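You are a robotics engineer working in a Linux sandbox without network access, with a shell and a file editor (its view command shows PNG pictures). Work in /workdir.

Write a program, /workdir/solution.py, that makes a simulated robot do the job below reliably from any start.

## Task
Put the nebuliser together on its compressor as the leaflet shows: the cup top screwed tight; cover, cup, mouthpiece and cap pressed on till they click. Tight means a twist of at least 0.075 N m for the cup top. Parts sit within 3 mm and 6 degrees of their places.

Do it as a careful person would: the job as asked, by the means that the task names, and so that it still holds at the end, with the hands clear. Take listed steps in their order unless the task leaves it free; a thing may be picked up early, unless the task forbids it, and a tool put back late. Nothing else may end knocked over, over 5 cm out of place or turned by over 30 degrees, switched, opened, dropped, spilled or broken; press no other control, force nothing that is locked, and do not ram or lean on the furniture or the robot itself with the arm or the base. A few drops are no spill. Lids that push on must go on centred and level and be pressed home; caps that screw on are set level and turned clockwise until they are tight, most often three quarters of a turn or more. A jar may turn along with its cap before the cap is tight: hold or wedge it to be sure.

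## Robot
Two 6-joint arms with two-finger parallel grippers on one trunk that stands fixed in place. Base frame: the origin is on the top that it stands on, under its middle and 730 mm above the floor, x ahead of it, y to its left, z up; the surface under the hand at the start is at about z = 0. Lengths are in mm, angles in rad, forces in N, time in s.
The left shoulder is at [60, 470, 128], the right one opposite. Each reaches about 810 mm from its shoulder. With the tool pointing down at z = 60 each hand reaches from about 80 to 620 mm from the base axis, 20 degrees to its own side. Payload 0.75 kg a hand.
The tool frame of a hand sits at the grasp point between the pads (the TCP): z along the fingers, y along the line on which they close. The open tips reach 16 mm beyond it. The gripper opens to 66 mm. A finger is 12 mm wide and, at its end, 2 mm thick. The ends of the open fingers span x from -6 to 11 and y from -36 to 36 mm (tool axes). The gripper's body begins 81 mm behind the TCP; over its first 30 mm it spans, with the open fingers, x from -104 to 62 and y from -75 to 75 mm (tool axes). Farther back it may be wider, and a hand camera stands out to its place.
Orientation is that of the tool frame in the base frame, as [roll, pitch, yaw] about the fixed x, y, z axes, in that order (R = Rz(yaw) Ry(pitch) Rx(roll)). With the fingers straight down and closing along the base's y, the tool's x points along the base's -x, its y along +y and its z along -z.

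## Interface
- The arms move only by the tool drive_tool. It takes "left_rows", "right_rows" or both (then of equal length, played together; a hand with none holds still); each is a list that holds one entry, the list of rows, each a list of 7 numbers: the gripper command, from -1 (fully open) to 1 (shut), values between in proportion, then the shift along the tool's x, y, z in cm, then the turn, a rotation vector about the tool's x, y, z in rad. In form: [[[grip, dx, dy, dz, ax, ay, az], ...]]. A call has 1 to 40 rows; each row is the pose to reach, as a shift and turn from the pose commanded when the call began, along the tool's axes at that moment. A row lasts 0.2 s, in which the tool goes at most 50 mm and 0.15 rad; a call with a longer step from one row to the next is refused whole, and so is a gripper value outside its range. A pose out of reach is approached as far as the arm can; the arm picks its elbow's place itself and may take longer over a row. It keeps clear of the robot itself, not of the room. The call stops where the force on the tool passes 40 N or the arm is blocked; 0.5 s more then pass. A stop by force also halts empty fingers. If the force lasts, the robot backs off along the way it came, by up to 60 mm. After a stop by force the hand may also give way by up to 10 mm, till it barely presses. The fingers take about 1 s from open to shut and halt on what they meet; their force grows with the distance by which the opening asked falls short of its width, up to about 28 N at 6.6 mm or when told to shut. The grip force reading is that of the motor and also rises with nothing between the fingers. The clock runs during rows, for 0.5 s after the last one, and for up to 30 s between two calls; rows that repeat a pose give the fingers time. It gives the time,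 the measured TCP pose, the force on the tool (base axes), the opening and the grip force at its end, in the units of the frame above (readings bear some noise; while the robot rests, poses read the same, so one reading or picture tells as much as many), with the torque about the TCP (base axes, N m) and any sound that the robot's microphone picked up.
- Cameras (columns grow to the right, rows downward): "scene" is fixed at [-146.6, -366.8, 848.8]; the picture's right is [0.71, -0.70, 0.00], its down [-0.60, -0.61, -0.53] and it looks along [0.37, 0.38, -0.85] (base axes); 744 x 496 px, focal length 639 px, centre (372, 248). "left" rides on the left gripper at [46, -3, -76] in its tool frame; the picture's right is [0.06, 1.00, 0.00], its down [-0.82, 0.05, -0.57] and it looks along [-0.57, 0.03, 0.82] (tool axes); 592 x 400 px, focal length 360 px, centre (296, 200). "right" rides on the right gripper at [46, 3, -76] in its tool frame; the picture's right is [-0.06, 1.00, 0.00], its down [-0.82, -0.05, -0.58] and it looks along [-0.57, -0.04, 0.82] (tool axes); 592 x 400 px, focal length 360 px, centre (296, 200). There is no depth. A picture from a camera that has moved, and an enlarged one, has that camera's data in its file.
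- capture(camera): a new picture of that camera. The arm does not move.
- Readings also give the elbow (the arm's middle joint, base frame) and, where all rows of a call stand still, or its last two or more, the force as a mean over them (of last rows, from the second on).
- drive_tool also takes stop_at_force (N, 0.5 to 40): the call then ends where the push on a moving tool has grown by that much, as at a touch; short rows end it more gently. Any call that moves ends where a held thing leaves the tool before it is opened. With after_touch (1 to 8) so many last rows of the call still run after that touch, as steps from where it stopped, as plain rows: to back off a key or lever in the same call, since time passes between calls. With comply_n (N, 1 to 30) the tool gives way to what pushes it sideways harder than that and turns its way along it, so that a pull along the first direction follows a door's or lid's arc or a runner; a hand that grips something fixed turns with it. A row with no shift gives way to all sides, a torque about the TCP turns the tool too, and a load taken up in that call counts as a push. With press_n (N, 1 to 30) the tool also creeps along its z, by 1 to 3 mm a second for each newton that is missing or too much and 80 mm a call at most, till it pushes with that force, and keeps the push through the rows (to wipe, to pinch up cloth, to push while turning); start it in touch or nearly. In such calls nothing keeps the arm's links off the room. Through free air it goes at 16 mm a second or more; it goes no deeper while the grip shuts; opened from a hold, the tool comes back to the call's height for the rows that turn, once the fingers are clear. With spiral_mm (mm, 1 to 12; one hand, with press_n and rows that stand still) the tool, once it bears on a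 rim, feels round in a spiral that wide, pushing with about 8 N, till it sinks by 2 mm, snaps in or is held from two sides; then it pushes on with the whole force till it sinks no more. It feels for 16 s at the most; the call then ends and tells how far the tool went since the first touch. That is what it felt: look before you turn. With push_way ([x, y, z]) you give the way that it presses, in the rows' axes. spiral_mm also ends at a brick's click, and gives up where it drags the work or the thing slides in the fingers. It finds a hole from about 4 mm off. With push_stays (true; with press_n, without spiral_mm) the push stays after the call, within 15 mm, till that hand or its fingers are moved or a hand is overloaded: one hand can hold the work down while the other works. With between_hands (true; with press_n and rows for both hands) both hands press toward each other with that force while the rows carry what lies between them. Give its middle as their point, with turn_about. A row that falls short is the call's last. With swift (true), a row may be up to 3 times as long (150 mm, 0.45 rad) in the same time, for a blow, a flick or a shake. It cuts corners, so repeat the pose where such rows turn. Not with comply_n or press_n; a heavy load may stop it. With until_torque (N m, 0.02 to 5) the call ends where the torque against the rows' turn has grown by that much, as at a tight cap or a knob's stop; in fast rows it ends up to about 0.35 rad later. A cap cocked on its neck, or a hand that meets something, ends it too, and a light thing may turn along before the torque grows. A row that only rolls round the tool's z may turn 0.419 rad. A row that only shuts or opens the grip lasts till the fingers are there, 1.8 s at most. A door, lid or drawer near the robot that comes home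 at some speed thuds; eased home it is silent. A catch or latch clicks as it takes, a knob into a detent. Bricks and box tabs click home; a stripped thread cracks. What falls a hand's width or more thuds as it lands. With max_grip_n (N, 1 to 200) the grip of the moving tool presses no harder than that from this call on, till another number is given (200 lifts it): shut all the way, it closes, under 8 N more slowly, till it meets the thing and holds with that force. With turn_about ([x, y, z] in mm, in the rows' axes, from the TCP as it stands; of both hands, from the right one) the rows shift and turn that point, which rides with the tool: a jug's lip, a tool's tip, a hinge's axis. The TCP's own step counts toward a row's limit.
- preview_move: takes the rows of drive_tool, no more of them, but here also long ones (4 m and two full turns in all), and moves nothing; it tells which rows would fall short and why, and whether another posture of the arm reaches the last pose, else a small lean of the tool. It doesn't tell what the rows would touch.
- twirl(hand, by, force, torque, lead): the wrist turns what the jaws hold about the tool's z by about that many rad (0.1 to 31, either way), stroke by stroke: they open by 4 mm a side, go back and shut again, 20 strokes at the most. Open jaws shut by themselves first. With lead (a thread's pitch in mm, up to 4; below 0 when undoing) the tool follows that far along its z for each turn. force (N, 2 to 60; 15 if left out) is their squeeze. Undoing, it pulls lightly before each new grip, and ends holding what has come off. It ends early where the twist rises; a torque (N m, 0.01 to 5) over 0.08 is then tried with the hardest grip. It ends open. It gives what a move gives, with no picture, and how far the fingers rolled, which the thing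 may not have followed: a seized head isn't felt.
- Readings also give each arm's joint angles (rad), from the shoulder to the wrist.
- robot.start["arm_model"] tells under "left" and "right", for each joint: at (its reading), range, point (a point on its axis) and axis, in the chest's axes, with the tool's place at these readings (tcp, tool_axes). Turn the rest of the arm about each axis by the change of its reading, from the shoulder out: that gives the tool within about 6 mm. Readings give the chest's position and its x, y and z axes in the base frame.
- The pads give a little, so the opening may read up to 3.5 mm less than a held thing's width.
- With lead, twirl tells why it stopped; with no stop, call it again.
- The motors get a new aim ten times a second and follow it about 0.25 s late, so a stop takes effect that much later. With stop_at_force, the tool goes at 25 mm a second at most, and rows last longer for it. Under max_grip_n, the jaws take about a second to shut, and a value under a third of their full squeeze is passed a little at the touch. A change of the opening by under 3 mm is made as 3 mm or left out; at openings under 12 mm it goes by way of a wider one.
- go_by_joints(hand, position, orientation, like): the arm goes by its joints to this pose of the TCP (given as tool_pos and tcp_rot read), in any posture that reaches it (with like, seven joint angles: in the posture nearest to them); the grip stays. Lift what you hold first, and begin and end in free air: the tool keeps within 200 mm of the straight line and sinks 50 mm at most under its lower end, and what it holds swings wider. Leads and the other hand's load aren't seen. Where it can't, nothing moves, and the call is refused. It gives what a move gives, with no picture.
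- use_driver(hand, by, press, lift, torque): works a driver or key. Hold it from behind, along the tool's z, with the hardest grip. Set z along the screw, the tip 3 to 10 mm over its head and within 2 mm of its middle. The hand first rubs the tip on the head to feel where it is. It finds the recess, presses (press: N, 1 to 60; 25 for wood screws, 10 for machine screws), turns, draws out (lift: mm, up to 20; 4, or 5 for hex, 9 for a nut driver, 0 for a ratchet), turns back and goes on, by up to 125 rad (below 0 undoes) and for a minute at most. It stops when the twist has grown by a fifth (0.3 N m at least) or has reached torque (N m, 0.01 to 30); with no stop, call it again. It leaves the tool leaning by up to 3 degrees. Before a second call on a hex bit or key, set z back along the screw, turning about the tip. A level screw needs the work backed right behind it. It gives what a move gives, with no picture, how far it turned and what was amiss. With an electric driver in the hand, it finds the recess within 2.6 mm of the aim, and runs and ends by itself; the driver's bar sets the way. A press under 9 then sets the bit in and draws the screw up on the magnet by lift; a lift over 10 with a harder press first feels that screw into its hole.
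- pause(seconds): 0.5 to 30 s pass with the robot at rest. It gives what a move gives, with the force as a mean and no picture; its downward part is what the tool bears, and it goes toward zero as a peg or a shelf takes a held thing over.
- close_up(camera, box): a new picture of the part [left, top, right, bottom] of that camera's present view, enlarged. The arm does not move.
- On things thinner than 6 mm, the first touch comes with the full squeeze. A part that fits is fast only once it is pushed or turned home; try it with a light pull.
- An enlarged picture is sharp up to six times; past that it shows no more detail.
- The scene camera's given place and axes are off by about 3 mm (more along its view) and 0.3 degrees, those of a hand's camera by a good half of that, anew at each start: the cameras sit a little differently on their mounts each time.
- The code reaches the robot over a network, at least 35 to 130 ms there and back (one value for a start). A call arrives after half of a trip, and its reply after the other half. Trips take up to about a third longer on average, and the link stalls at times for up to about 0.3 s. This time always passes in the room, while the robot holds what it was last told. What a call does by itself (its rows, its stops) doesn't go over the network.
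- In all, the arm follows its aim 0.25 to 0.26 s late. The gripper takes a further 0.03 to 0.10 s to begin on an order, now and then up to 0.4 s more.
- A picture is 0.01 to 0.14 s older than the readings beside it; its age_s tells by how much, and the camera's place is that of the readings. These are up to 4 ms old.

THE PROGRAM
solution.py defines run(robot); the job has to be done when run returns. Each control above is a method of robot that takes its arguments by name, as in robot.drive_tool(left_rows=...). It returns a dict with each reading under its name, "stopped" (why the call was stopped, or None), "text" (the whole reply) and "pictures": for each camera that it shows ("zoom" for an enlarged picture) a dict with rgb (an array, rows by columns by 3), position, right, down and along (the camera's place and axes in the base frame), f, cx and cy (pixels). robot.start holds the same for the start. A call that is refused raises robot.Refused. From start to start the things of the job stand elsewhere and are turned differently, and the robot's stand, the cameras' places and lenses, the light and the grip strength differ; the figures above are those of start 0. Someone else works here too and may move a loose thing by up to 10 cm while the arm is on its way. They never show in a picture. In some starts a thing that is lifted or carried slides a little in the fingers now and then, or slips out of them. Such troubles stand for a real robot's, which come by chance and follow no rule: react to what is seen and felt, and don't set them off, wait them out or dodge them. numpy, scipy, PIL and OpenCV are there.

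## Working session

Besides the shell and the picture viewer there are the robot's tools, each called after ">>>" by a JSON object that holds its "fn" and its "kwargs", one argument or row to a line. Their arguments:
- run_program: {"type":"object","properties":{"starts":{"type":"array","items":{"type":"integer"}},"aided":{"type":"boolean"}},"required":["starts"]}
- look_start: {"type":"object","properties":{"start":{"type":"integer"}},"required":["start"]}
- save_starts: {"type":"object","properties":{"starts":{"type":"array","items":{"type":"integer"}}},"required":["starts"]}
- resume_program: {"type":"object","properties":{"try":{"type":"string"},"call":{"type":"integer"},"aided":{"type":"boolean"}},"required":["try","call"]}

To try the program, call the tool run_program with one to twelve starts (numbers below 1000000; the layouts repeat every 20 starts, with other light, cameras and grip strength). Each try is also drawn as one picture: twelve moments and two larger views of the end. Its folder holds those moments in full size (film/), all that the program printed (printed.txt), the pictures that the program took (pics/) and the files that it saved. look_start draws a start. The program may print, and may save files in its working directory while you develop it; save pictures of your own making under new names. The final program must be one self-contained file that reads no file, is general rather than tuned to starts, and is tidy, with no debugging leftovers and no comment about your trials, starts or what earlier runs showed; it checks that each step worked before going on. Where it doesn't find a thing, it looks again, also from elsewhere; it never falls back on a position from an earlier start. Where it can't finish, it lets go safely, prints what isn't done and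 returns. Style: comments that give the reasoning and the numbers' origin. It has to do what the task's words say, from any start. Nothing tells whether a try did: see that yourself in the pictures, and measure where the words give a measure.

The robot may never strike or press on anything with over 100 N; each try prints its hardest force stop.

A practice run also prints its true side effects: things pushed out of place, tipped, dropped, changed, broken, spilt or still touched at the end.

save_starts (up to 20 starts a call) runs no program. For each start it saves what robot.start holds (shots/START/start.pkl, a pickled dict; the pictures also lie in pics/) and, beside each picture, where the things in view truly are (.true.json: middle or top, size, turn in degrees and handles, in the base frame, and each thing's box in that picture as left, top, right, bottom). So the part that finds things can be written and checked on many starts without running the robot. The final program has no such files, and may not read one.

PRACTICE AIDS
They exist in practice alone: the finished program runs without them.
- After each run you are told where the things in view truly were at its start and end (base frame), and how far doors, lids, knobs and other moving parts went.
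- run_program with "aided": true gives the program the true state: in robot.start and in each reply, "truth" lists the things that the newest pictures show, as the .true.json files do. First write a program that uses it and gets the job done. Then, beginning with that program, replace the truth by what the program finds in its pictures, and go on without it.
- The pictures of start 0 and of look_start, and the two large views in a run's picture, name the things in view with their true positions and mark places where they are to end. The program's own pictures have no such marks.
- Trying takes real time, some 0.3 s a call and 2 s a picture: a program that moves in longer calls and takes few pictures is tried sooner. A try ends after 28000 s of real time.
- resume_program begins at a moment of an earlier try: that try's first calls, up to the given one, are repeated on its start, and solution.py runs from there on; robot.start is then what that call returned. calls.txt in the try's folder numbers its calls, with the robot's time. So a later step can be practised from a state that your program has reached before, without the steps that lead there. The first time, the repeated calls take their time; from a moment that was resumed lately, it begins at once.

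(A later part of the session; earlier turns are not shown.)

```bash
cd /workdir && cat src/10_geometry.py src/20_things.py src/30_vision.py
```

```text
"""Assemble the nebuliser on its compressor, in the order of the leaflet.

The arms are soft and their readings are off by degrees, while the fits leave
about a millimetre.  So the hand cameras do the measuring: wire models of the
things are fitted to the edges in the pictures.  Each arm first calibrates
itself on the compressor; then each part is found, picked up, measured in the
fingers, lined up over its seat, pushed or screwed home, and inspected.

Lengths are in mm, angles in rad, forces in N.  A pose is a 4 x 4 matrix.
"""
import re
from collections import Counter, namedtuple
from contextlib import suppress
from dataclasses import dataclass
from itertools import chain, dropwhile, groupby, product

import cv2
import numpy as np
from numpy.linalg import inv, norm
from scipy.optimize import least_squares
from scipy.spatial import ConvexHull
from scipy.spatial.transform import Rotation

DEG = np.pi / 180


class Trouble(Exception):
    """A step has not worked; the message says what was seen or felt."""


class Displaced(Trouble):
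    """The compressor has to be found anew."""


# ----------------------------------------------------------------- geometry

def pose(rotation=None, position=(0, 0, 0)):
    matrix = np.eye(4)
    if rotation is not None:
        matrix[:3, :3] = rotation
    matrix[:3, 3] = position
    return matrix


def shifted(x=0.0, y=0.0, z=0.0):
    return pose(position=(x, y, z))


def turned(x=0.0, y=0.0, z=0.0):
    """The pose that turns by the rotation vector (x, y, z)."""
    return pose(cv2.Rodrigues(np.array([x, y, z], float))[0])


def turn_of(matrix):
    return Rotation.from_matrix(matrix[:3, :3]).as_rotvec()


def heading_of(matrix):
    return np.arctan2(matrix[1, 0], matrix[0, 0])


def tilt_of(matrix):
    return np.arccos(np.clip(matrix[2, 2], -1, 1))


def wrapped(angle):
    return (angle + np.pi) % (2 * np.pi) - np.pi


def carried(matrix, points):
    return np.asarray(points, float) @ matrix[:3, :3].T + matrix[:3, 3]


def difference(goal, now):
    """The shift and the turn (base axes) that lead from now to goal."""
    return np.r_[goal[:3, 3] - now[:3, 3], turn_of(goal @ inv(now))]


def steps(reach, step):
    return np.arange(-reach, reach + step / 2, step)


# -------------------------------------------------------------- wire models

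def circle(radius, z, x=0.0, y=0.0):
    angles = np.linspace(0, 2 * np.pi, 48, endpoint=False)
    return np.c_[x + radius * np.cos(angles), y + radius * np.sin(angles), np.full(48, z)]


def lathed(*profile, x=0.0, y=0.0):
    """The corners of a round body with the given (radius, height) profile."""
    return np.vstack([circle(radius, z, x, y) for radius, z in profile])


class Shape:
    """Convex bodies and further visible rings, cut into short bits of edge.

    Each bit knows the normals of the two faces that meet in it, which tell
    whether it is an outline or a crease as seen from a given place.
    """

    BIT = 2.0                    # length of a bit
    CREASE = np.cos(25 * DEG)    # flatter folds only stand for a smooth surface

    def __init__(self, bodies, rings=(), above=-np.inf):
        self.solids = []         # each body's planes, and the centre and radius of a ball round it
        edges = []
        for corners in bodies:
            hull = ConvexHull(corners)
            centre = (hull.min_bound + hull.max_bound) / 2
            self.solids.append((np.unique(hull.equations.round(5), axis=0),
                                centre, norm(corners - centre, axis=1).max()))
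            normals = hull.equations[:, :3]
            for face, corner in product(range(len(normals)), range(3)):
                other = hull.neighbors[face, corner]
                if other > face and normals[face] @ normals[other] < 0.99999:
                    ends = hull.points[np.delete(hull.simplices[face], corner)]
                    edges.append((*ends, normals[face], normals[other]))
        for ring in rings:       # opposite normals: an outline from everywhere
            edges += [(a, b, (0, 0, 1), (0, 0, -1)) for a, b in zip(ring, np.roll(ring, 1, 0))]
        bits = []
        for a, b, one, other in edges:
            count = max(1, round(norm(b - a) / self.BIT))
            bits += [(a + (b - a) * (k + 0.5) / count, (b - a) / count, one, other)
                     for k in range(count)]
        self.bits = np.array([bit for bit in bits if bit[0][2] > above])

    @classmethod
    def joined(cls, *placed):
        """One shape out of several (shape, pose) pairs."""
        whole = cls([])
        whole.solids = [(planes @ inv(at), carried(at, centre), radius)
                        for shape, at in placed for planes, centre, radius in shape.solids]
        whole.bits = np.vstack([shape.bits @ at[:3, :3].T + np.outer([1, 0, 0, 0], at[:3, 3])
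                                for shape, at in placed])
        return whole

    def beyond(self, radius):
        """The same shape with only those edges that lie so far from its z axis."""
        outer = Shape.joined((self, np.eye(4)))
        outer.bits = self.bits[norm(self.bits[:, 0, :2], axis=1) > radius]
        return outer

    def hides(self, points, eye, margin=-0.08):
        """Which points lie behind the bodies, these grown by margin."""
        hidden = np.zeros(len(points), bool)
        rays = (points - eye) / norm(points - eye, axis=1)[:, None]
        for planes, centre, radius in self.solids:
            near = ~hidden & (norm(np.cross(rays, centre - eye), axis=1) < radius + 2 * abs(margin))
            start = points[near] @ planes[:, :3].T + planes[:, 3] - margin
            slope = planes[:, :3] @ eye + planes[:, 3] - margin - start
            crossing = -start / np.where(slope == 0, 1e-9, slope)
            enters = crossing.max(1, where=slope < 0, initial=0)
            leaves = crossing.min(1, where=slope >= 0, initial=1)
            hidden[near] = enters < leaves
        return hidden

    def edges(self, eye):
        """The middles and spans of the bits that show from eye."""
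        middle, span, one, other = self.bits.transpose(1, 0, 2)
        front_one = ((eye - middle) * one).sum(1) > 0
        front_other = ((eye - middle) * other).sum(1) > 0
        shows = (front_one != front_other) | (front_one & ((one * other).sum(1) < self.CREASE))
        shows[shows] = ~self.hides(middle[shows], eye)
        return middle[shows], span[shows]


# ---------------------------------------------------------------- the things
# All dimensions are measured on enlarged pictures.  A thing's frame has its
# origin in the middle of its foot, with z up.  The compressor's x runs from
# the filter socket toward the air outlet; its labelled front faces -y.

SOCKET = dict(x=-44.8, y=4.9)
OUTLET = dict(x=39.9, y=0.0)
DECK = 80.0          # height of the compressor's top
SPIGOT = 98.0        # height of the air outlet's tip
CORNER = (63.6, 43.6)    # centre of a rounded corner of the housing
TRAY = 4.0           # height of a tray's floor
TRAY_RIM = 14.0
WIDE = 66.0          # the gripper's full opening


def housing():
    """168 x 128 mm, with corners of radius 20.4 and a top edge of radius 5."""
    quarter = np.linspace(0, np.pi / 2, 9)
    profile = [(20.4, 20.0)] + [(15.4 + 5 * np.cos(a), DECK - 5 + 5 * np.sin(a)) for a in quarter]
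    return np.array([(sx * (CORNER[0] + r * np.cos(a)), sy * (CORNER[1] + r * np.sin(a)), z)
                     for (r, z), a, sx, sy in product(profile, quarter, (-1, 1), (-1, 1))])


def spout():
    """The mouthpiece's spout: three ovals on a line along -y, 29 mm over its foot."""
    across, up, _ = circle(1.0, 0.0).T
    return np.vstack([np.c_[half_width * across, np.full(len(up), -out), 29 + half_height * up]
                      for out, half_width, half_height in ((10, 8.8, 7.5), (40, 12.5, 8), (58, 13, 7.3))])


COMPRESSOR = Shape([housing(),
                    lathed((14, 80), (14, 90.8), (12.8, 92), **SOCKET),
                    lathed((13, 80), (13, 84), **OUTLET),
                    lathed((6, 84), (6, 96.5), (4.5, 98), **OUTLET)],
                   rings=[circle(10, 92, **SOCKET)], above=30)

# The finger on the tool's +y side with the gripper shut: blade and knuckle.
FINGER = np.array([[(x, y, 16) for x in (-2.5, 7.5) for y in (0, 2)]
                   + [(x, y, -38) for x in (-22, 19) for y in (4.5, 24)],
                   [(x, y, -43) for x in (-24, 25) for y in (5, 26)]
                   + [(x, y, -62) for x in (-30, 35) for y in (6, 26)]], float)


def fingers(gap):
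    return Shape([(body + (0, gap / 2, 0)) * (1, side, 1) for body in FINGER for side in (1, -1)])


# The last 20 mm of that finger, more exactly, with the gripper wide open.
BLADE = np.array([(x, y, 16) for x in (-1.8, 8.1) for y in (32.7, 34.7)]
                 + [(x, y, -4) for x in (-8.3, 12.2) for y in (34.4, 42.7)])
FINGERTIPS = Shape([BLADE, BLADE * (1, -1, 1)], above=-3)


@dataclass(eq=False)
class Part:
    name: str
    shape: Shape
    colour: str
    height: float
    radius: float         # at its widest
    grip_height: float    # where the fingertips take it
    grip_width: float
    seat: np.ndarray      # its place in the compressor's frame
    meets: float          # this far over the seat its foot meets its counterpart
    fit: str              # "loose", "click" or "screw"
    press_gap: float = 0.0    # opened so far, the fingertips can bear on its top
    push: float = 20.0        # the most to push it with while held: fingers slide from 20 N on
    round: bool = True

    @property
    def opening(self):
        return min(WIDE, self.grip_width + 18)


FILTER = Part(
    "air filter", Shape([lathed((8.5, 0), (9.5, 1), (9.5, 21), (8.5, 22))]),
    "white", 22, 9.5, 16, 19, shifted(**SOCKET, z=80), 12, "loose")
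COVER = Part(
    "filter cover", Shape([lathed((16.9, 0), (17, 26), (16, 27))]),
    "blue", 27, 17, 15, 34, shifted(**SOCKET, z=80), 12, "click", 14)
CUP = Part(
    "cup", Shape([lathed((11, 0), (11, 17)), lathed((11, 17), (21, 24), (21, 56))],
                 rings=[circle(18.5, 56)] + [circle(21, mark) for mark in (30, 35, 40)]),
    "clear", 56, 21, 42, 42, shifted(**OUTLET, z=84), 14, "click", 37.5)
BAFFLE = Part(
    "baffle", Shape([lathed((9.5, 0), (9.5, 24), (6, 27)), lathed((6, 27), (6, 48.5), (4.5, 50))]),
    "teal", 50, 9.5, 40, 12, shifted(**OUTLET, z=109), 21, "loose")
CUP_TOP = Part(
    "cup top", Shape([lathed((24.4, 0), (24.5, 15), (11, 26)),
                      lathed((11, 26), (11, 44.8), (9.8, 46))], rings=[circle(8, 46)]),
    "blue", 46, 24.5, 7, 49, shifted(**OUTLET, z=128), 12, "screw")
MOUTHPIECE = Part(
    "mouthpiece", Shape([lathed((14, 0), (14, 40)), lathed((11, 40), (11, 49), (10, 50)), spout()],
                        rings=[circle(8, 50)]),
    "white", 50, 14, 45, 22, shifted(**OUTLET, z=156), 18, "click", 16,
    push=31, round=False)     # sliding fingers come to bear on its shoulder
CAP = Part(
    "valve cap", Shape([lathed((14, 0), (14, 14), (13, 15))]),
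    "orange", 15, 14, 7, 28, shifted(**OUTLET, z=196), 10, "click", 13)

LEAFLET_ORDER = (FILTER, COVER, CUP, BAFFLE, CUP_TOP, MOUTHPIECE, CAP)
TRAYS = {"left": (FILTER, COVER, CUP, BAFFLE), "right": (CUP_TOP, MOUTHPIECE, CAP)}


class Progress:
    """How far the job has got; both hands share this."""

    def __init__(self):
        self.fitted = {}         # the parts that are on the compressor, with their poses on it
        self.fast = set()        # those that have clicked, are tight, or need neither
        self.home = set()        # those that are known to sit exactly in their places
        self.seating = None      # the part that was last set on

    def confirm(self, part):
        self.fitted[part] = part.seat
        self.fast.add(part)
        self.home.add(part)

    def doubt(self, part):
        self.fast.discard(part)
        self.home.discard(part)

    def hear(self, text):
        """A click may come late, even as the fingers open."""
        if self.seating and self.seating.fit == "click" and re.search("heard:.*(snap|click)", text):
            self.fast.add(self.seating)

    def shape(self, but=None):
        """The compressor with what is on it; parts not yet home only hide edges."""
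        placed = {part: (part.shape, at) for part, at in self.fitted.items() if part is not but}
        bare = COMPRESSOR, np.eye(4)
        shape = Shape.joined(bare, *[placed[part] for part in placed if part in self.home])
        shape.solids = Shape.joined(bare, *placed.values()).solids
        return shape

# -------------------------------------------------------------------- vision

class View:
    """A picture, the pose of its camera, and what stands in its way.

    screens are (shape, pose) pairs; edges behind them are not looked for.
    """

    def __init__(self, picture, camera, screens=()):
        self.camera, self.screens = camera, list(screens)
        self.f = picture["f"]
        self.centre = np.array([picture["cx"], picture["cy"]]) - 0.5    # as array indices
        self.image = cv2.GaussianBlur(picture["rgb"].astype(np.float32), (0, 0), 0.8)
        self.size = np.array(self.image.shape[1::-1])
        # Most of a picture is plain, so the median step in it is its grain.
        self.grain = np.median(norm(self.image[::4, 2:] - self.image[::4, :-2], axis=2)) + 0.5

    def pixels(self, points):
        local = (points - self.camera[:3, 3]) @ self.camera[:3, :3]
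        return self.centre + self.f * local[..., :2] / np.maximum(local[..., 2:], 1.0)

    def ground(self, pixel, height):
        """The point at that height which shows in that pixel."""
        ray = self.camera[:3, :3] @ np.r_[(pixel - self.centre) / self.f, 1]
        return self.camera[:3, 3] + ray * (height - self.camera[2, 3]) / min(ray[2], -0.05)

    def scale(self, point):
        """Pixels per mm near a point."""
        return self.f / max((point - self.camera[:3, 3]) @ self.camera[:3, 2], 30.0)

    def shows(self, points):
        pixels = self.pixels(points)
        free = ((pixels > 3) & (pixels < self.size - 4)).all(1)
        for shape, at in self.screens:
            free &= ~shape.hides(carried(inv(at), points),
                                 carried(inv(at), self.camera[:3, 3]), margin=1.0)
        return free

    def edges(self, shape, at):
        """The bits of a shape at that pose which show, in the shape's frame."""
        middle, span = shape.edges(carried(inv(at), self.camera[:3, 3]))
        free = self.shows(carried(at, middle))
        return middle[free], span[free]

    def across(self, at, middle, span):
        """The bits' unit normals and lengths in the picture."""
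        along = (self.pixels(carried(at, middle + span / 2))
                 - self.pixels(carried(at, middle - span / 2)))
        length = norm(along, axis=1) + 1e-9
        return along[:, ::-1] * (1, -1) / length[:, None], length

    def directions(self, blur):
        """The direction of the edges near each pixel, as a doubled angle.

        Edges well above the grain all count alike, whatever the light.
        """
        smooth = cv2.GaussianBlur(self.image, (0, 0), max(blur / 2, 0.3))
        dx, dy = (cv2.Sobel(smooth, -1, k, 1 - k, scale=0.25) for k in (1, 0))
        xx, yy, xy = (dx * dx).sum(2), (dy * dy).sum(2), (dx * dy).sum(2)
        faint = (6 + 2 * self.grain) / max(blur / 2, 1)
        field = np.dstack([xx - yy, 2 * xy]) / (xx + yy + faint ** 2)[..., None]
        return cv2.GaussianBlur(field.astype(np.float32), (0, 0), blur / 2)

    def nearest_edges(self, pixels, normals, reach):
        """How far along each normal the likeliest edge lies, and if there is one."""
        offsets = steps(np.ceil(reach) + 2, 0.5)
        line = pixels[:, None] + normals[:, None] * offsets[:, None]
        sideways = (normals[:, ::-1] * (1, -1))[:, None]
        colours = sum(sampled(self.image, line + k * sideways) for k in (-2, 0, 2)) / 3
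        rise = norm(colours[:, 4:] - colours[:, :-4], axis=2)
        before, here, after = rise[:, :-2], rise[:, 1:-1], rise[:, 2:]
        offsets = offsets[3:-3]
        peak = (here >= before) & (here > after) & (here > 2 + 1.8 * self.grain)
        merit = peak * np.sqrt(here) * np.exp(-(offsets / reach) ** 2)
        best = np.arange(len(pixels)), merit.argmax(1)
        bend = np.minimum(before[best] - 2 * here[best] + after[best], -1e-6)
        between = np.clip(0.25 * (before[best] - after[best]) / bend, -0.5, 0.5)
        return offsets[best[1]] + between, peak[best]

    def coloured(self, colour):
        """How much each pixel has a part's colour, from 0 to 1.

        The dyed parts are far more saturated than the bluish table, and the
        white ones are brighter than the table and the trays.
        """
        red, green, blue = (self.image + 4).transpose(2, 0, 1)
        if colour == "blue":
            degree = np.minimum((1 - red / blue - 0.33) / 0.15, (1 - green / blue - 0.18) / 0.1)
        elif colour == "teal":
            degree = np.minimum((1 - red / green - 0.3) / 0.1, (green / blue - 0.82) / 0.08)
        elif colour == "orange":
            degree = (1 - blue / red - 0.3) / 0.15
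        else:
            darkest, lightest = self.image.min(2) + 4, self.image.max(2) + 4
            degree = (darkest / lightest - 0.62) / 0.1
            if colour == "white":
                around = cv2.medianBlur(np.minimum(darkest, 255).astype(np.uint8), 101)
                degree = np.minimum(degree, (darkest / (around + 1.0) - 1.05) / 0.2)
        return np.clip(degree, 0, 1).astype(np.float32)


def sampled(image, pixels):
    pixels = pixels.astype(np.float32)
    return cv2.remap(image, pixels[..., 0], pixels[..., 1], cv2.INTER_LINEAR,
                     borderMode=cv2.BORDER_REPLICATE)


def scan(view, field, shape, guess, poses):
    """How well the shape's edges lie on the picture's, for poses near guess."""
    middle, span = view.edges(shape, guess)
    if len(middle) < 15:
        return np.zeros(len(poses))
    thin = slice(None, None, 1 + len(middle) // 200)
    middle, span = middle[thin], span[thin]
    normals, length = view.across(guess, middle, span)
    wanted = np.c_[normals[:, 0] ** 2 - normals[:, 1] ** 2, 2 * normals.prod(1)]
    points = middle @ poses[:, :3, :3].transpose(0, 2, 1) + poses[:, None, :3, 3]
    return (sampled(field, view.pixels(points)) * wanted).sum(2) @ length / length.sum()


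Fit = namedtuple("Fit", "pose support")     # support: share of the edges that were found


def fit(views, shape, guess, reach, expected, slack):
    """Pull a shape's edges onto those in the views, from up to reach mm away.

    slack says how far the pose may lie from the expected one: standard
    deviations of a shift along, then a turn about, the shape's own axes.
    """
    at, support = guess, 0.0
    for window in np.r_[np.geomspace(reach, 0.35, 6), 0.35]:
        slopes, misses, weights, widths, total = [], [], [], [], 0.0
        for view in views:
            middle, span = view.edges(shape, at)
            if len(middle) < 10:
                continue
            points = carried(at, middle)
            scale = view.scale(points.mean(0))
            pixels = view.pixels(points)
            normals, length = view.across(at, middle, span)
            width = max(window * scale, 1.5)
            offset, found = view.nearest_edges(pixels, normals, width)
            # How a bit moves across itself in the picture when the shape moves.
            pull = np.stack([((view.pixels(points + 0.01 * axis) - pixels) * normals).sum(1)
                             for axis in at[:3, :3].T], 1) / 0.01
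            weight = np.minimum(length / scale / Shape.BIT, 1)
            total += weight.sum()
            # An edge is known to 0.7 px, the model's dimensions to 0.15 mm.
            doubt = np.hypot(0.7, 0.15 * scale)
            slopes.append(np.c_[pull, np.cross(middle, pull)][found] / doubt)
            misses.append(offset[found] / doubt)
            weights.append(weight[found])
            widths.append(np.full(found.sum(), width / doubt))
        if total < 8:
            return Fit(at, 0.0)
        slope, miss, weight, width = map(np.concatenate, (slopes, misses, weights, widths))
        back = difference(inv(at) @ expected, np.eye(4))
        firmness = np.diag(1 / np.square(slack))
        move = np.zeros(6)
        for _ in range(5):       # reweighting: stray edges lose their vote
            vote = slope.T * weight / (1 + (3 * (miss - slope @ move) / width) ** 2)
            move = np.linalg.solve(vote @ slope + firmness, vote @ miss + firmness @ back)
        support = weight[abs(miss - slope @ move) < 0.7 * width].sum() / total
        at = at @ shifted(*move[:3]) @ turned(*move[3:])
    return Fit(at, support)


def best_spin(view, field, part, at):
    """The pose turned about its axis to suit the spout, which has little say in a fit."""
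    spout = part.shape.beyond(part.radius + 3)
    return max((at @ turned(z=angle * DEG) for angle in sorted(steps(24, 1.2), key=abs)),
               key=lambda spun: (scan(view, field, spout, spun, spun[None])[0]
                                 * np.sqrt(len(view.edges(spout, spun)[0]))))


def bright_oblongs(view):
    """Rough poses of things like the compressor's top, the likeliest first.

    They are sought in a plan of the table; the camera may be off by 6 degrees.
    """
    cell = 4.0
    x, y = np.meshgrid(250 + steps(320, cell), steps(360, cell))
    plan = np.dstack([x, y, np.full(x.shape, DECK - 2)])
    known = view.shows(plan.reshape(-1, 3)).reshape(x.shape).astype(np.uint8)
    light = np.log(sampled(view.image.min(2), view.pixels(plan)) + 20)
    # Every clear step in brightness counts alike.  Summed over an area, the
    # convergence of these steps tells how much of its border leads up to it.
    rise = np.array(np.gradient(cv2.GaussianBlur(light, (0, 0), 1.0)))
    rise *= cv2.erode(known, np.ones((5, 5))) / (norm(rise, axis=0) + 0.08)
    inflow = -np.gradient(rise[0], axis=0) - np.gradient(rise[1], axis=1)
    around = np.dstack(np.meshgrid(steps(104, cell), steps(104, cell)))
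    headings = np.arange(0, 180, 4) * DEG
    merit = []
    for heading in headings:
        out = norm(np.maximum(abs(around @ turned(z=heading)[:2, :2]) - CORNER, 0), axis=2)
        merit.append(cv2.filter2D(inflow, -1, 1.0 * (out < 20), borderType=cv2.BORDER_CONSTANT))
    merit = np.array(merit)
    for _ in range(5):
        turn, row, column = np.unravel_index(merit.argmax(), merit.shape)
        merit[:, norm(plan - plan[row, column], axis=2) < 40] = -np.inf
        yield shifted(*plan[row, column, :2]) @ turned(z=headings[turn])


def find_compressor(view, shape, expected=None):
    """The Fit of the compressor with what is on it, or None."""
    best, slack = Fit(None, 0.6), [30, 30, 30, 0.1, 0.1, 0.1]
    for oblong in chain([] if expected is None else [expected], bright_oblongs(view)):
        # Without socket and outlet in view, the two ends look alike.
        if view.shows(carried(oblong, [(-43, 0, DECK), (43, 0, DECK)])).all():
            guesses = [oblong, oblong @ turned(z=np.pi)]
        else:
            guesses = [oblong] if oblong is expected else []
        for guess in guesses:
            rough = fit([view], shape, guess, 10, guess, slack)
            best = max(best, fit([view], shape, rough.pose, 5, guess, slack),
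                       key=lambda found: found.support)
        if best.support > 0.75:
            break
    return None if best.pose is None else best


def likeness(view, tint, part, at):
    """From 0 to 1: at this pose the part's colour fills its outline, and ends there."""
    eye = carried(inv(at), view.camera[:3, 3])
    middle = part.shape.bits[:, 0].mean(0)
    across = np.linalg.svd((eye - middle)[None])[2][1:]
    plane = middle + np.array(list(product(steps(50, 3), repeat=2))) @ across
    behind = eye + 2 * (plane - eye)
    behind = behind[view.shows(carried(at, plane))]
    inside, near, far = (part.shape.hides(behind, eye, margin) for margin in (-0.5, 2, 7))
    if not inside.any() or not (far & ~near).any():
        return 0.0
    tints = sampled(tint, view.pixels(carried(at, behind))[None])[0]
    return tints[inside].mean() - (part.colour != "clear") * tints[far & ~near].mean()


def find_part(view, part, around, reach):
    """The likeliest Fit of a part that stands within reach mm of a point, or None."""
    step, tile = 2.5, 40.0
    scale = view.scale(np.r_[around[:2], TRAY])
    field = view.directions(max(2.0, step * scale))
    tint = view.coloured(part.colour)
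    haze = cv2.GaussianBlur(tint, (0, 0), 0.6 * part.radius * scale)
    grid = np.array([shifted(x, y) for x, y in product(steps(tile / 2, step), repeat=2)])
    spins = [turned(z=heading * DEG) for heading in ([0] if part.round else range(0, 360, 8))]
    trials = []
    for x, y in product(steps(tile * round(reach / tile), tile), repeat=2):
        places = shifted(around[0] + x, around[1] + y, TRAY) @ grid
        middles = places[:, :3, 3] + (0, 0, part.height / 2)
        places = places[view.shows(middles) & (sampled(haze, view.pixels(middles)[None])[0] > 0.15)]
        for spin in spins if len(places) else []:
            merit = scan(view, field, part.shape, places.mean(0) @ spin, places @ spin)
            trials.append((merit.max(), places[merit.argmax()] @ spin))
    trials.sort(key=lambda trial: -trial[0])
    for merit, guess in trials[:8]:
        found = fit([view], part.shape, guess, step, guess, [5, 5, 1, 0.003, 0.003, 0.1])
        if merit > 0.2 and found.support > 0.55 and likeness(view, tint, part, found.pose) > 0.2:
            return found
    return None
```

```bash
cd /workdir && cat src/40_arm.py
```

```text
# ------------------------------------------------------------------ the arms

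TIPS = np.array([3.0, 0.0, 15.0])    # between the fingertips, in the tool's frame
# Torque per rad of lag, shoulder to wrist, in N mm.
STIFFNESS = np.array([43, 265, 227, 10, 37, 10]) * 1e3
# From shoulder to wrist, for fine work and for passing by; a straight arm has 606 mm.
EASY_STRETCH, FULL_STRETCH = 575, 598


def hand_at(tips, heading, lean):
    """The tool's pose with the fingers pointing down, leaning toward heading.

    They close level and across the heading; the camera looks along it.
    """
    down = pose(np.diag([-1.0, 1.0, -1.0]))
    return shifted(*tips) @ turned(z=heading) @ down @ turned(y=-lean) @ shifted(*-TIPS)


def raised(tool, height):
    """The tool's pose, lifted if need be till the fingertips are at that height."""
    return shifted(z=max(0.0, height - carried(tool, TIPS)[2])) @ tool


def camera_of(picture):
    axes = np.array([picture["right"], picture["down"], picture["along"]]).T
    return pose(Rotation.from_matrix(axes).as_matrix(), picture["position"])


class Arm:
    """One arm.  Poses passed in and out are true ones, as far as calibrated.

    self.errors holds what calibrate() finds: six joint offsets, the bending
    of three links under their weight, and the camera's shift and turn.
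    """

    def __init__(self, robot, side):
        self.robot, self.side = robot, side
        model = robot.start["arm_model"][side]
        chest = pose(np.transpose(robot.start["chest axes"]), robot.start["chest position"])
        self.joints = [k for k, (low, high) in enumerate(model["range"]) if high > low]
        self.axes = np.array(model["axis"])[self.joints] @ chest[:3, :3].T
        self.pivots = carried(chest, model["point"])[self.joints]
        self.rest = np.array(model["at"])[self.joints]
        self.limits = np.array(model["range"])[self.joints].T
        tool_axes = Rotation.from_matrix(np.transpose(model["tool_axes"])).as_matrix()
        self.rest_tool = chest @ pose(tool_axes, model["tcp"])
        self.shoulder = self.pivots[1]
        self.wrist = carried(inv(self.rest_tool), self.pivots[4])     # in the tool's frame
        self.errors = np.zeros(15)
        self.opening = WIDE
        self.play = np.zeros(6)      # where each joint is in its friction band, -1 to 1
        self.read(robot.start)
        # The commanded pose, from which rows count; a stop leaves it in doubt.
        self.aim, self.aim_known = self.reading, False
        # Where the fingertips show tells how the camera truly sits on its mount.
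        picture = robot.start["pictures"][side]
        self.mount = inv(self.reading) @ camera_of(picture)
        tips = fit([View(picture, self.mount)], FINGERTIPS, np.eye(4), 5, np.eye(4),
                   [2, 2, 2, 1e-4, 1e-4, 1e-4])
        if tips.support > 0.45:
            self.mount = inv(tips.pose) @ self.mount

    # kinematics

    def chain(self, angles):
        """The tool's pose at these joint angles, and the Jacobian."""
        link, axes, pivots = np.eye(4), [], []
        for axis, pivot, angle in zip(self.axes, self.pivots, angles - self.rest):
            axes.append(link[:3, :3] @ axis)
            pivots.append(carried(link, pivot))
            link = link @ shifted(*pivot) @ turned(*axis * angle) @ shifted(*-pivot)
        tool = link @ self.rest_tool
        return tool, np.c_[np.cross(axes, tool[:3, 3] - pivots), axes].T

    def unchain(self, goal, angles):
        """The joint angles near those given that bring the tool to goal."""
        for _ in range(40):
            tool, jacobian = self.chain(angles)
            change = np.linalg.lstsq(jacobian, difference(goal, tool), rcond=None)[0]
            angles = angles + change / max(1, abs(change).max() / 0.4)
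            if abs(change).max() < 1e-6:
                return angles
        raise Trouble(f"a pose is out of the {self.side} arm's reach")

    def misreading(self, angles, errors):
        """By how much the true joint angles exceed those read."""
        lever = -self.chain(angles)[1][2]      # of a weight at the tool, about each joint
        upper, fore, hand = errors[6:9]
        return errors[:6] + lever * [0, upper / 400, fore / 300, hand / 200, hand / 200, 0]

    def true_tool(self, angles, errors):
        return self.chain(angles + self.misreading(angles, errors))[0]

    def true_mount(self, errors):
        return shifted(*errors[9:12]) @ self.mount @ turned(*errors[12:])

    @property
    def tool(self):
        return self.true_tool(self.angles, self.errors)

    def stretch(self, goal):
        return norm(carried(goal, self.wrist) - self.shoulder)

    def bearing(self, point):
        return np.arctan2(point[1] - self.shoulder[1], point[0] - self.shoulder[0])

    def solve(self, goal, near=None):
        """The readings at which the tool is truly at goal, elbow up."""
        if near is None:
            swing = self.bearing(carried(goal, self.wrist)) - self.bearing(self.pivots[4])
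            near = self.rest.copy()
            near[0] += swing * self.axes[0, 2]
            near[5] += heading_of(inv(self.chain(near)[0]) @ goal) * self.roll_sense
            angles = wrapped(self.unchain(goal, near))
        else:
            angles = self.unchain(goal, near)
        rough = angles - self.misreading(angles, self.errors)
        return angles - self.misreading(rough, self.errors)

    @property
    def roll_sense(self):
        """1 if the last joint counts up as the tool turns about its z, else -1."""
        return np.sign(self.axes[5] @ self.rest_tool[:3, 2])

    def reaches(self, goal, stretch=EASY_STRETCH):
        """Whether goal is well away from joint limits, a straight arm and a straight wrist."""
        if not 170 < self.stretch(goal) < stretch:
            return False
        try:
            angles = self.solve(goal)
        except Trouble:
            return False
        low, high = self.limits
        return angles[4] > 0.45 and (angles > low + 0.12).all() and (angles < high - 0.12).all()

    # moving

    def read(self, reply):
        turn = Rotation.from_euler("xyz", reply[f"{self.side}_tcp_rot"]).as_matrix()
        self.reading = pose(turn, reply[f"{self.side}_tool_pos"])
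        # The pose is given more finely than the angles are.
        self.angles = self.unchain(self.reading,
                                   np.array(reply[f"{self.side}_joint angles"])[self.joints])
        self.gap = reply[f"{self.side}_finger_gap"]
        self.force = np.array(reply[f"{self.side}_force"])
        # Against a clockwise roll; only the last joint's small friction shows in this one.
        self.torque = -turn[:, 2] @ reply[f"{self.side}_wrist_torque"]

    def drive(self, aims, **options):
        """Command these poses, one a row; tells why the call stopped, if it did."""
        rows = []
        for aim in aims:
            change = inv(self.aim) @ aim
            rows.append([1 - 2 * self.opening / WIDE, *change[:3, 3] / 10, *turn_of(change)])
        reply = self.robot.drive_tool(**{f"{self.side}_rows": [np.array(rows).tolist()]}, **options)
        self.read(reply)
        stopped = reply["stopped"]
        if "out of reach" in reply["text"]:
            stopped = f"the {self.side} arm fell short of a pose"
        # An overload after the last row is not reported, but the push is gone.
        if not stopped and self.reading[2, 3] - aims[-1][2, 3] > 25 and self.force[2] < 8:
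            stopped = "the hand gave way under an overload"
        self.aim = self.reading if stopped else aims[-1]
        self.aim_known &= not stopped
        return stopped

    def grip(self, opening, **options):
        self.opening = float(np.clip(opening, 0, WIDE))
        self.drive([self.aim] * 3, **options)

    def sag_and_band(self, angles):
        """The middle and half width of the band by which each joint trails its aim.

        Measured by moving the joints to and fro; at the shoulder both grow
        with the lever of the arm's weight.
        """
        out = norm((carried(self.chain(angles)[0], self.wrist) - self.shoulder)[:2])
        return (np.array([0, 4 - 0.05 * out, -8, 0, -1, 0]) / 1000,
                np.array([0, 0.027 * out, 6.5, 0, 0, 0]) / 1000)

    def go_by_joints(self, goal):
        """A rough move through free air, after which the commanded pose is known."""
        like = np.zeros(7)
        like[self.joints] = self.solve(goal)
        aim = self.chain(like[self.joints])[0]
        self.read(self.robot.go_by_joints(
            hand=self.side, position=aim[:3, 3].tolist(), like=like.tolist(),
            orientation=Rotation.from_matrix(aim[:3, :3]).as_euler("xyz").tolist()))
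        self.aim, self.aim_known = aim, True

    def follow(self, path, keep_push=False, **options):
        """Go through these joint angles, a row each, leading the joints by their lag."""
        aims, before = [], self.angles
        lead = self.unchain(self.aim, before) - before
        for angles in path:
            sag, band = self.sag_and_band(angles)
            play = np.clip(self.play + (angles - before) / 0.002, -1, 1)
            lead += ((play - self.play) * band if keep_push
                     else np.clip(sag + play * band - lead, -0.015, 0.015))
            aims.append(self.chain(angles + lead)[0])
            before, self.play = angles, play
        for first in range(0, len(aims), 20):      # 20 rows stay under half a turn
            stopped = self.drive(aims[first:first + 20], **options)
            if stopped:
                return stopped
        return None

    def travel(self, goal, pace=30.0):
        """Go to goal in a straight line, to within a few mm, pace mm a row.

        The hand turns as the joints would, which keeps them within their limits.
        """
        start, end = self.angles, self.solve(goal)
        marks = [self.chain(angles)[0] for angles in np.linspace(start, end, 9)]
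        here, there = marks[0][:3, 3], marks[-1][:3, 3]
        turning = 8 * max(norm(turn_of(inv(one) @ other)) for one, other in zip(marks, marks[1:]))
        # Easing in and out makes the longest row half as long again as the mean.
        count = int(1.5 * max(norm(there - here) / pace, turning / 0.12)) + 2
        path = []
        for share in np.r_[1:count + 1, count] / count:
            eased = share * share * (3 - 2 * share)
            angles = start + (end - start) * eased
            path.append(self.unchain(pose(self.chain(angles)[0][:3, :3],
                                          here + (there - here) * eased), angles))
        stopped = self.follow(path)
        if stopped:
            raise Trouble(stopped)
        say("   travel", norm(difference(goal, self.tool)[:3]), self.aim_known)
        if self.aim_known and norm(difference(goal, self.tool)[:3]) > 14:      # 6 mm is usual
            self.aim, self.aim_known = self.reading, False
            raise Trouble(f"the {self.side} hand has not got to where it was sent")

    def nudge(self, goal, push=0.0):
        """Shift the aim by what is missing to a nearby goal, and press push N harder down.

        Shoulder and elbow turn back only with a jerk, across their friction
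        band, so the other joints stand in for them where little is missing.
        """
        start = self.angles
        band = self.sag_and_band(start)[1]
        jacobian = self.chain(start)[1]
        # A degree of tilt is about as bad as a millimetre aside, a jerk half as bad.
        weighted = jacobian * np.c_[[1, 1, 0.5, 50, 50, 50]]
        wanted = weighted @ (self.solve(goal, start) - start)
        missing = min((np.linalg.lstsq(weighted * [1, *used, 1, 1, 1], wanted, rcond=None)[0]
                       for used in product((1, 0), repeat=2)),
                      key=lambda turns: norm(weighted @ turns - wanted)
                      + (turns * self.play < -1e-6) @ np.array([0, 0.55, 0.35, 0, 0, 0]))
        way = np.where(abs(missing) > 0.0015, np.sign(missing), self.play)
        change = missing + (way - self.play) * band - push * jacobian[2] / STIFFNESS
        aimed = self.unchain(self.aim, start)
        count = 1 + int(abs(missing).max() / 0.02)
        self.play = way
        return self.drive([self.chain(aimed + change - missing * k / count)[0]
                           for k in range(count - 1, -1, -1)])

    def settle(self, goal):
        """Come down to goal, with the fingertips to within about a millimetre.

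        Only part of what is missing is made good each time, to average out jitter.
        """
        if carried(self.tool, TIPS)[2] - carried(goal, TIPS)[2] > 8:
            self.travel(shifted(z=5) @ goal, 12)
        for _ in range(6):
            missing = carried(goal, TIPS) - carried(self.tool, TIPS)
            if norm(missing[:2]) < 1 and abs(missing[2]) < 1:
                break
            self.nudge(shifted(*-0.3 * missing) @ goal)

    # seeing

    def look(self, around=None):
        """A view from the hand's camera, enlarged on some points if they are given."""
        camera = self.tool @ self.true_mount(self.errors)
        if around is None:
            picture = self.robot.capture(camera=self.side)["pictures"][self.side]
        else:
            whole = View(self.robot.start["pictures"][self.side], camera)
            pixels = np.clip(whole.pixels(around), 0, whole.size)
            # Enlarging more than four times only spreads the edges' grain.
            half = whole.size / 2 * np.clip((np.ptp(pixels, axis=0) / whole.size).max(), 0.25, 1)
            middle = np.clip((pixels.min(0) + pixels.max(0)) / 2, half, whole.size - half)
            box = [int(round(edge)) for edge in (*middle - half, *middle + half)]
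            picture = self.robot.close_up(camera=self.side, box=box)["pictures"]["zoom"]
        return View(picture, camera, [(fingers(self.gap), self.tool)])

    def calibrate(self, sightings):
        """Fit self.errors to (angles, compressor's pose in the camera's frame) pairs.

        The compressor stands level on the table.  Returned are its pose and
        each sighting's misfit, in standard deviations.
        """
        # The likely sizes of the errors, after the robot's description.
        likely = np.r_[[1.5 * DEG] * 3, [3 * DEG] * 3, [0.5 * DEG] * 3, [0.5] * 3, [0.2 * DEG] * 3]
        deck = shifted(z=DECK)

        def standing(values):
            return shifted(*values[15:17]) @ turned(z=values[17])

        def misfits(values):
            errors = values[:15] * likely
            misses = [difference(self.true_tool(angles, errors) @ self.true_mount(errors)
                                 @ seen @ deck, standing(values) @ deck)
                      / np.repeat([0.3, 0.15 * DEG], 3) for angles, seen in sightings]
            return np.r_[np.ravel(misses), values[:15]]

        angles, seen = sightings[-1]
        guess = self.chain(angles)[0] @ self.mount @ seen
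        most = np.r_[[3.5] * 15, [np.inf] * 3]
        best = least_squares(misfits, np.r_[np.zeros(15), guess[:2, 3], heading_of(guess)],
                             bounds=(-most, most), loss="soft_l1", f_scale=2.0, x_scale="jac")
        self.errors = best.x[:15] * likely
        return standing(best.x), abs(best.fun[:-15]).reshape(-1, 6).max(1)
```

```bash
cd /workdir && sed -n 1,290p src/50_hand.py
```

```text
# ----------------------------------------------------------- handling things

# Points on the hand's outside, in the tool's frame: the face and the back of
# the gripper's body, the camera, and the outer corners of the shut fingers.
BODY = np.array([(x, y, z) for x in np.linspace(-104, 62, 9) for y in steps(75, 18.75)
                 for z in (-81, -111)]
                + [(x, y, z) for x, z in ((40, -68), (75, -85)) for y in steps(25, 12.5)])
KNUCKLES = np.vstack([np.linspace((tip, 2 * side, 16), (root, 26 * side, -45), 7)
                      for tip, root in ((-2, -24), (3, 0), (8, 25)) for side in (-1, 1)])
Stance = namedtuple("Stance", "heading lean")
ASIDES = np.array(sorted(range(-180, 180, 10), key=abs)) * DEG      # from the arm's own bearing


class Hand(Arm):
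    """An arm together with what it has seen, in its own calibrated frame.

    The two arms' frames differ by a centimetre or so, so each measures for itself.
    """

    def __init__(self, robot, side, progress):
        self.progress, self.fitted = progress, progress.fitted
        super().__init__(robot, side)
        self.outward = np.sign(self.shoulder[1])
        self.inward = -self.outward * 90 * DEG       # the heading toward the other arm
        self.home = hand_at((230, 340 * self.outward, 240), self.inward, 0)
        self.loose = {}              # part: where it last stood
        self.compressor = None       # its pose, as calibrated
        # What is held, its pose in the tool's frame, and where it was taken from.
        self.part = self.hold = self.origin = None

    def read(self, reply):
        super().read(reply)
        self.progress.hear(reply["text"])

    # room to move

    def clearance(self, goal, but=None):
        """How far the hand at goal stays from the things around it, but a part that it opens for."""
        # Upright cylinders (x, y, radius, top): first the trunk and its foot.
        posts = [(0, 0, 25, 900), (0, 0, 55, 70)]
        standing = {part: at for part, at in self.loose.items() if part is not but}
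        back = 290.0
        if self.compressor is not None:
            posts += [(*carried(self.compressor, (x, y, 0))[:2], 45, DECK + 5)
                      for x, y in product((-45, 0, 45), (-25, 25))]
            standing.update({part: self.compressor @ at for part, at in self.fitted.items()
                             if part is not but})
            back = self.compressor[0, 3] + 140
        for part, at in standing.items():
            posts.append((*at[:2, 3], part.radius, at[2, 3] + part.height))
            if not part.round:   # two more for its spout
                posts += [(x, y, 15, z) for x, y, z in carried(at, [(0, -25, 37), (0, -47, 37)])]
        spread = np.sign(KNUCKLES) * (0, (but.opening if but else WIDE) / 2, 0)
        points = carried(goal, np.r_[BODY, KNUCKLES + spread])
        gaps = [np.maximum(norm(points[:, :2] - (x, y), axis=1) - radius, points[:, 2] - top).min()
                for x, y, radius, top in posts]
        # The leaflet stands behind all the rest and leans back by 20 degrees.
        back = max([back] + [at[0, 3] + 60 for at in self.loose.values()])
        gaps.append((back + 0.36 * points[:, 2] - points[:, 0]).min())
        return min(*gaps, points[:len(BODY), 2].min() - TRAY_RIM)

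    def safe_height(self, hanging=None):
        """The fingertips' height at which they, and a part in them, pass over everything."""
        hanging = hanging or self.part
        tops = [at[2, 3] + part.height for part, at in self.fitted.items()]
        return max([SPIGOT, *tops]) + (hanging.grip_height if hanging else 0) + 22

    def move_over(self, goal, opening=WIDE):
        """Rise to a safe height, cross over and come down at goal, with empty fingers so far open."""
        height = self.safe_height()
        if carried(self.tool, TIPS)[2] < height - 5:
            self.travel(raised(self.tool, height))
        if not self.part:
            self.opening = opening
        if not self.aim_known:
            self.go_by_joints(shifted(z=15) @ self.tool)      # it sags by about that much
        self.travel(raised(goal, height))
        if carried(goal, TIPS)[2] < height:
            self.travel(goal)

    def viewpoint(self, point, height, heading, lean):
        """A free pose that high over a point from which it shows between the fingers, or None."""
        height = max(height, self.safe_height() - point[2])
        for more, aside in product(np.arange(0, 45, 7) * DEG, np.array([0, -15, 15]) * DEG):
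            way = np.array([np.cos(heading + aside), np.sin(heading + aside), 0])
            # The camera sees the fingertips 25 degrees off the tool's axis.
            tips = point + height * ((0, 0, 1) - way * np.tan(min(lean + more + 23 * DEG, 50 * DEG)))
            goal = hand_at(tips, heading + aside, lean + more)
            if lean + more < 42 * DEG and self.reaches(goal) and self.clearance(goal) > 15:
                return goal
        return None

    # the compressor

    def seek_compressor(self):
        """Look over the table between the arms, from its middle outward."""
        for y, x in product((-50, -130, 40), (250, 170, 340, 100, 420)):
            goal = self.viewpoint(np.array([x, y, DECK]), 170, self.inward, 0)
            if goal is not None:
                self.move_over(goal)
                view = self.view()
                found = find_compressor(view, self.progress.shape())
                if found:
                    self.compressor = found.pose
                    return view
        raise Trouble("the compressor is not to be seen")

    def get_bearings(self):
        """Calibrate the arm by looking at the compressor from several sides."""
        view = self.seek_compressor()
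        sightings = [(self.angles, inv(view.camera) @ self.compressor)]
        self.compressor, misfits = self.calibrate(sightings)
        for aside, lean, height in ((0, 0, 110), (-45, 0, 110), (-35, 28, 85), (0, 32, 70),
                                    (35, 28, 85), (45, 0, 110)):
            middle = carried(self.compressor, (0, 0, DECK))
            goal = self.viewpoint(middle, height, self.bearing(middle) + aside * DEG, lean * DEG)
            if goal is None:
                continue
            self.move_over(goal)
            view = self.view()
            found = find_compressor(view, self.progress.shape(), self.compressor)
            if found:
                sightings.append((self.angles, inv(view.camera) @ found.pose))
                self.compressor, misfits = self.calibrate(sightings)
            say("cal", found and found.support, misfits)
            if misfits.max() > 30:       # 9 mm: it has been moved, so only the newest view counts
                del sightings[:-1]
                self.compressor, misfits = self.calibrate(sightings)
        if misfits.max() > 5:            # one sighting may be a poor one
            del sightings[misfits.argmax()]
            self.compressor, misfits = self.calibrate(sightings)
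        say("errors", self.errors[:9] / DEG, self.errors[9:12], self.compressor[:3, 3], heading_of(self.compressor) / DEG)
        if len(sightings) < 4 or misfits.max() > 12:
            raise Displaced("the views of the compressor do not agree")

    def view(self, around=None):
        view = self.look(around)
        if self.part:
            view.screens.append((self.part.shape, self.tool @ self.hold))
        return view

    def seat_of(self, part):
        """Check that the compressor is in its place, and refine a part's seat by that look."""
        view = self.view()
        shape, known = self.progress.shape(), self.compressor
        # One flat view tells the distance worse than the calibration does, so it gets
        # little slack.  If much slack makes a clearly better fit, the compressor has moved.
        found = fit([view], shape, known, 4, known, [0.15, 0.15, 0.15, 3e-4, 3e-4, 2e-3])
        free = fit([view], shape, known, 8, known, [5, 5, 0.15, 3e-4, 3e-4, 0.05])
        seat = found.pose @ part.seat
        strayed, apart = (norm(difference(at @ part.seat, seat)[:3]) for at in (known, free.pose))
        say("track", found.support, free.support, strayed, apart, len(view.edges(shape, known)[0]))
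        if found.support < 0.4 or strayed > 2.5 or apart > 1 and free.support > found.support + 0.12:
            raise Displaced("the compressor is no longer where it was")
        return seat

    # picking up

    def awaited(self):
        """The parts that should still stand on this hand's side."""
        return [part for part in TRAYS[self.side] if part not in self.fitted]

    def spot(self, parts, around, reach):
        """Look for loose parts from here; returns the poses of those that show."""
        view = self.view()
        view.screens.append((self.progress.shape(), self.compressor))
        fits = {part: find_part(view, part, around, reach) for part in parts}
        say("spot", *[x for part, found in fits.items() for x in ((part.name, found.pose[:3, 3], heading_of(found.pose) / DEG, found.support) if found else (part.name, None))])
        return {part: found.pose for part, found in fits.items() if found}

    def seek(self, part):
        """Look over this side of the table for the part, and for those that may be in the way.

        A find counts once two views agree on its place, which they do not for
        a drawing on the leaflet.
        """
        views = []
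        for x, y in ((250, 230), (190, 190), (320, 270), (140, 270), (350, 170),
                     (250, 330), (250, 130), (100, 170), (370, 350), (120, 350)):
            missing = [other for other in self.awaited() if other not in self.loose]
            point = np.array([x, y * self.outward, 0.0])
            goal = self.viewpoint(point, 230, self.inward, -12 * DEG)
            if missing and goal is not None:
                self.move_over(goal)
                seen = self.spot(missing, point, 200)
                for earlier, (other, at) in product(views, seen.items()):
                    if other in earlier and norm(difference(at, earlier[other])[:2]) < 4:
                        self.loose[other] = at
                views.append(seen)
        if part not in self.loose:
            raise Trouble(f"the {part.name} is not to be seen")

    def grasp(self, part, at, stance):
        return hand_at(carried(at, (0, 0, part.grip_height)), *stance)

    def usable(self, part, at, stance, room, stretch=EASY_STRETCH):
        """Whether the hand can come down to hold the part there, with so much room to spare."""
        low = self.grasp(part, at, stance)
        high = raised(low, self.safe_height(part))
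        return (self.clearance(low, but=part) > room
                and self.reaches(low) and self.reaches(high, stretch))

    def placings(self, part):
        """The stances in which the hand can set the part in its seat, the best first."""
        seat = self.compressor @ part.seat
        # With less than 12 degrees of lean the camera would see little of a held part's foot.
        options = sorted(product(np.arange(12, 50, 4) * DEG, ASIDES),
                         key=lambda option: option[0] + 0.2 * abs(option[1]))
        for stretch, (lean, aside) in product((EASY_STRETCH, FULL_STRETCH), options):
            stance = Stance(self.bearing(seat[:3, 3]) + aside, lean)
            # A spout that points 45 degrees to a side is hidden by a finger.
            spout_aside = abs(wrapped(heading_of(seat) - 90 * DEG - stance.heading))
            in_view = part.round or abs(spout_aside - 45 * DEG) > 14 * DEG
            if in_view and self.usable(part, seat, stance, 3, stretch):
                yield stance

    def plan(self, part):
        """A stance to pick the part up in, and the one in which it then gets to its seat."""
        stands, seat = self.loose[part], self.compressor @ part.seat
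        for placing in self.placings(part):
            for heading in (self.bearing(stands[:3, 3]) + ASIDES if part.round
                            else [placing.heading + heading_of(stands) - heading_of(seat)]):
                if self.usable(part, stands, Stance(heading, placing.lean), 6):
                    say("plan", part.name, heading / DEG, placing.heading / DEG, placing.lean / DEG)
                    return Stance(heading, placing.lean), placing
        raise Trouble(f"the {self.side} hand has no way to bring the {part.name} to its seat")

    def measure(self, part, expected, reach, slack, others=()):
        """The part's Fit in an enlarged view, within reach mm of the expected pose or others."""
        corners = carried(expected, part.shape.bits[:, 0])
        middle = corners.mean(0)
        view = self.look(middle + (corners - middle) * (1.1 + reach / part.radius))
        view.screens.append((self.progress.shape(but=part), self.compressor))
        field = view.directions(reach / 6 * view.scale(middle))
        grid = np.array([shifted(*shift) for shift in product(steps(reach, reach / 6), repeat=3)])
        strayed = norm(grid[:, :3, 3] @ expected[:3, :3] / slack[:3], axis=1)
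        best = Fit(expected, 0.0)
        for guess in (expected, *others):
            merit = scan(view, field, part.shape, guess, grid @ guess) - 0.01 * strayed
            found = fit([view], part.shape, grid[merit.argmax()] @ guess, 1.5, guess, slack)
            if found.support > best.support + 0.04:
                best = found
            if best.support > 0.85:
                break
        if not part.round:
            spun = best_spin(view, field, part, best.pose)
            best = fit([view], part.shape, spun, 1.0, spun, slack)
        return best

    def approach(self, part):
        """Bring the open fingers round the part; returns the two stances of its plan."""
        above = part.height - part.grip_height
        clear = TRAY + max(other.height for other in self.awaited()) + 10     # of all loose parts
        for _ in range(5):       # it may be moved while the hand is on its way
            if part not in self.loose:
                self.seek(part)
            picking, placing = self.plan(part)
            before = self.loose[part]
            # Stand back along the camera's line of sight for a closer look.
            hovering = self.grasp(part, before, picking) @ shifted(24, 0, -above - 35)
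            self.move_over(raised(hovering, clear))
            stands = self.spot([part], before[:3, 3], 40).get(part)
            if stands is not None and norm(difference(stands, before)[:3]) < 6:
                self.loose[part] = stands
                if abs(difference(stands, before)[5]) > 10 * DEG:
                    continue     # it is turned otherwise than it seemed from afar
                goal = self.grasp(part, stands, picking)
                self.opening = part.opening
                self.travel(raised(goal, clear))
                self.settle(goal)
                found = self.measure(part, stands, 3, [2, 2, 1, 0.003, 0.003, 0.05])
                say("at grasp", found.support, difference(found.pose, stands)[:3])
                if found.support > 0.5:
                    self.loose[part] = found.pose
                    self.settle(self.grasp(part, found.pose, picking))
                    return picking, placing
            self.loose.clear()   # whoever moved it may have moved its neighbours too
        raise Trouble(f"the {part.name} does not stay where it was seen")

    def take_hold(self, part, at):
        for _ in range(2):
            self.grip(part.grip_width + 5)       # in two stages, so as to meet it slowly
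            self.grip(0, max_grip_n=200)
            say("gap", self.gap)
            width = self.gap + 1.5               # the pads give by 1.5 mm
            if abs(width - part.grip_width) < 3:
                self.part, self.hold = part, inv(self.tool) @ at
                return
            self.grip(part.opening)
            if width < part.grip_width:
```

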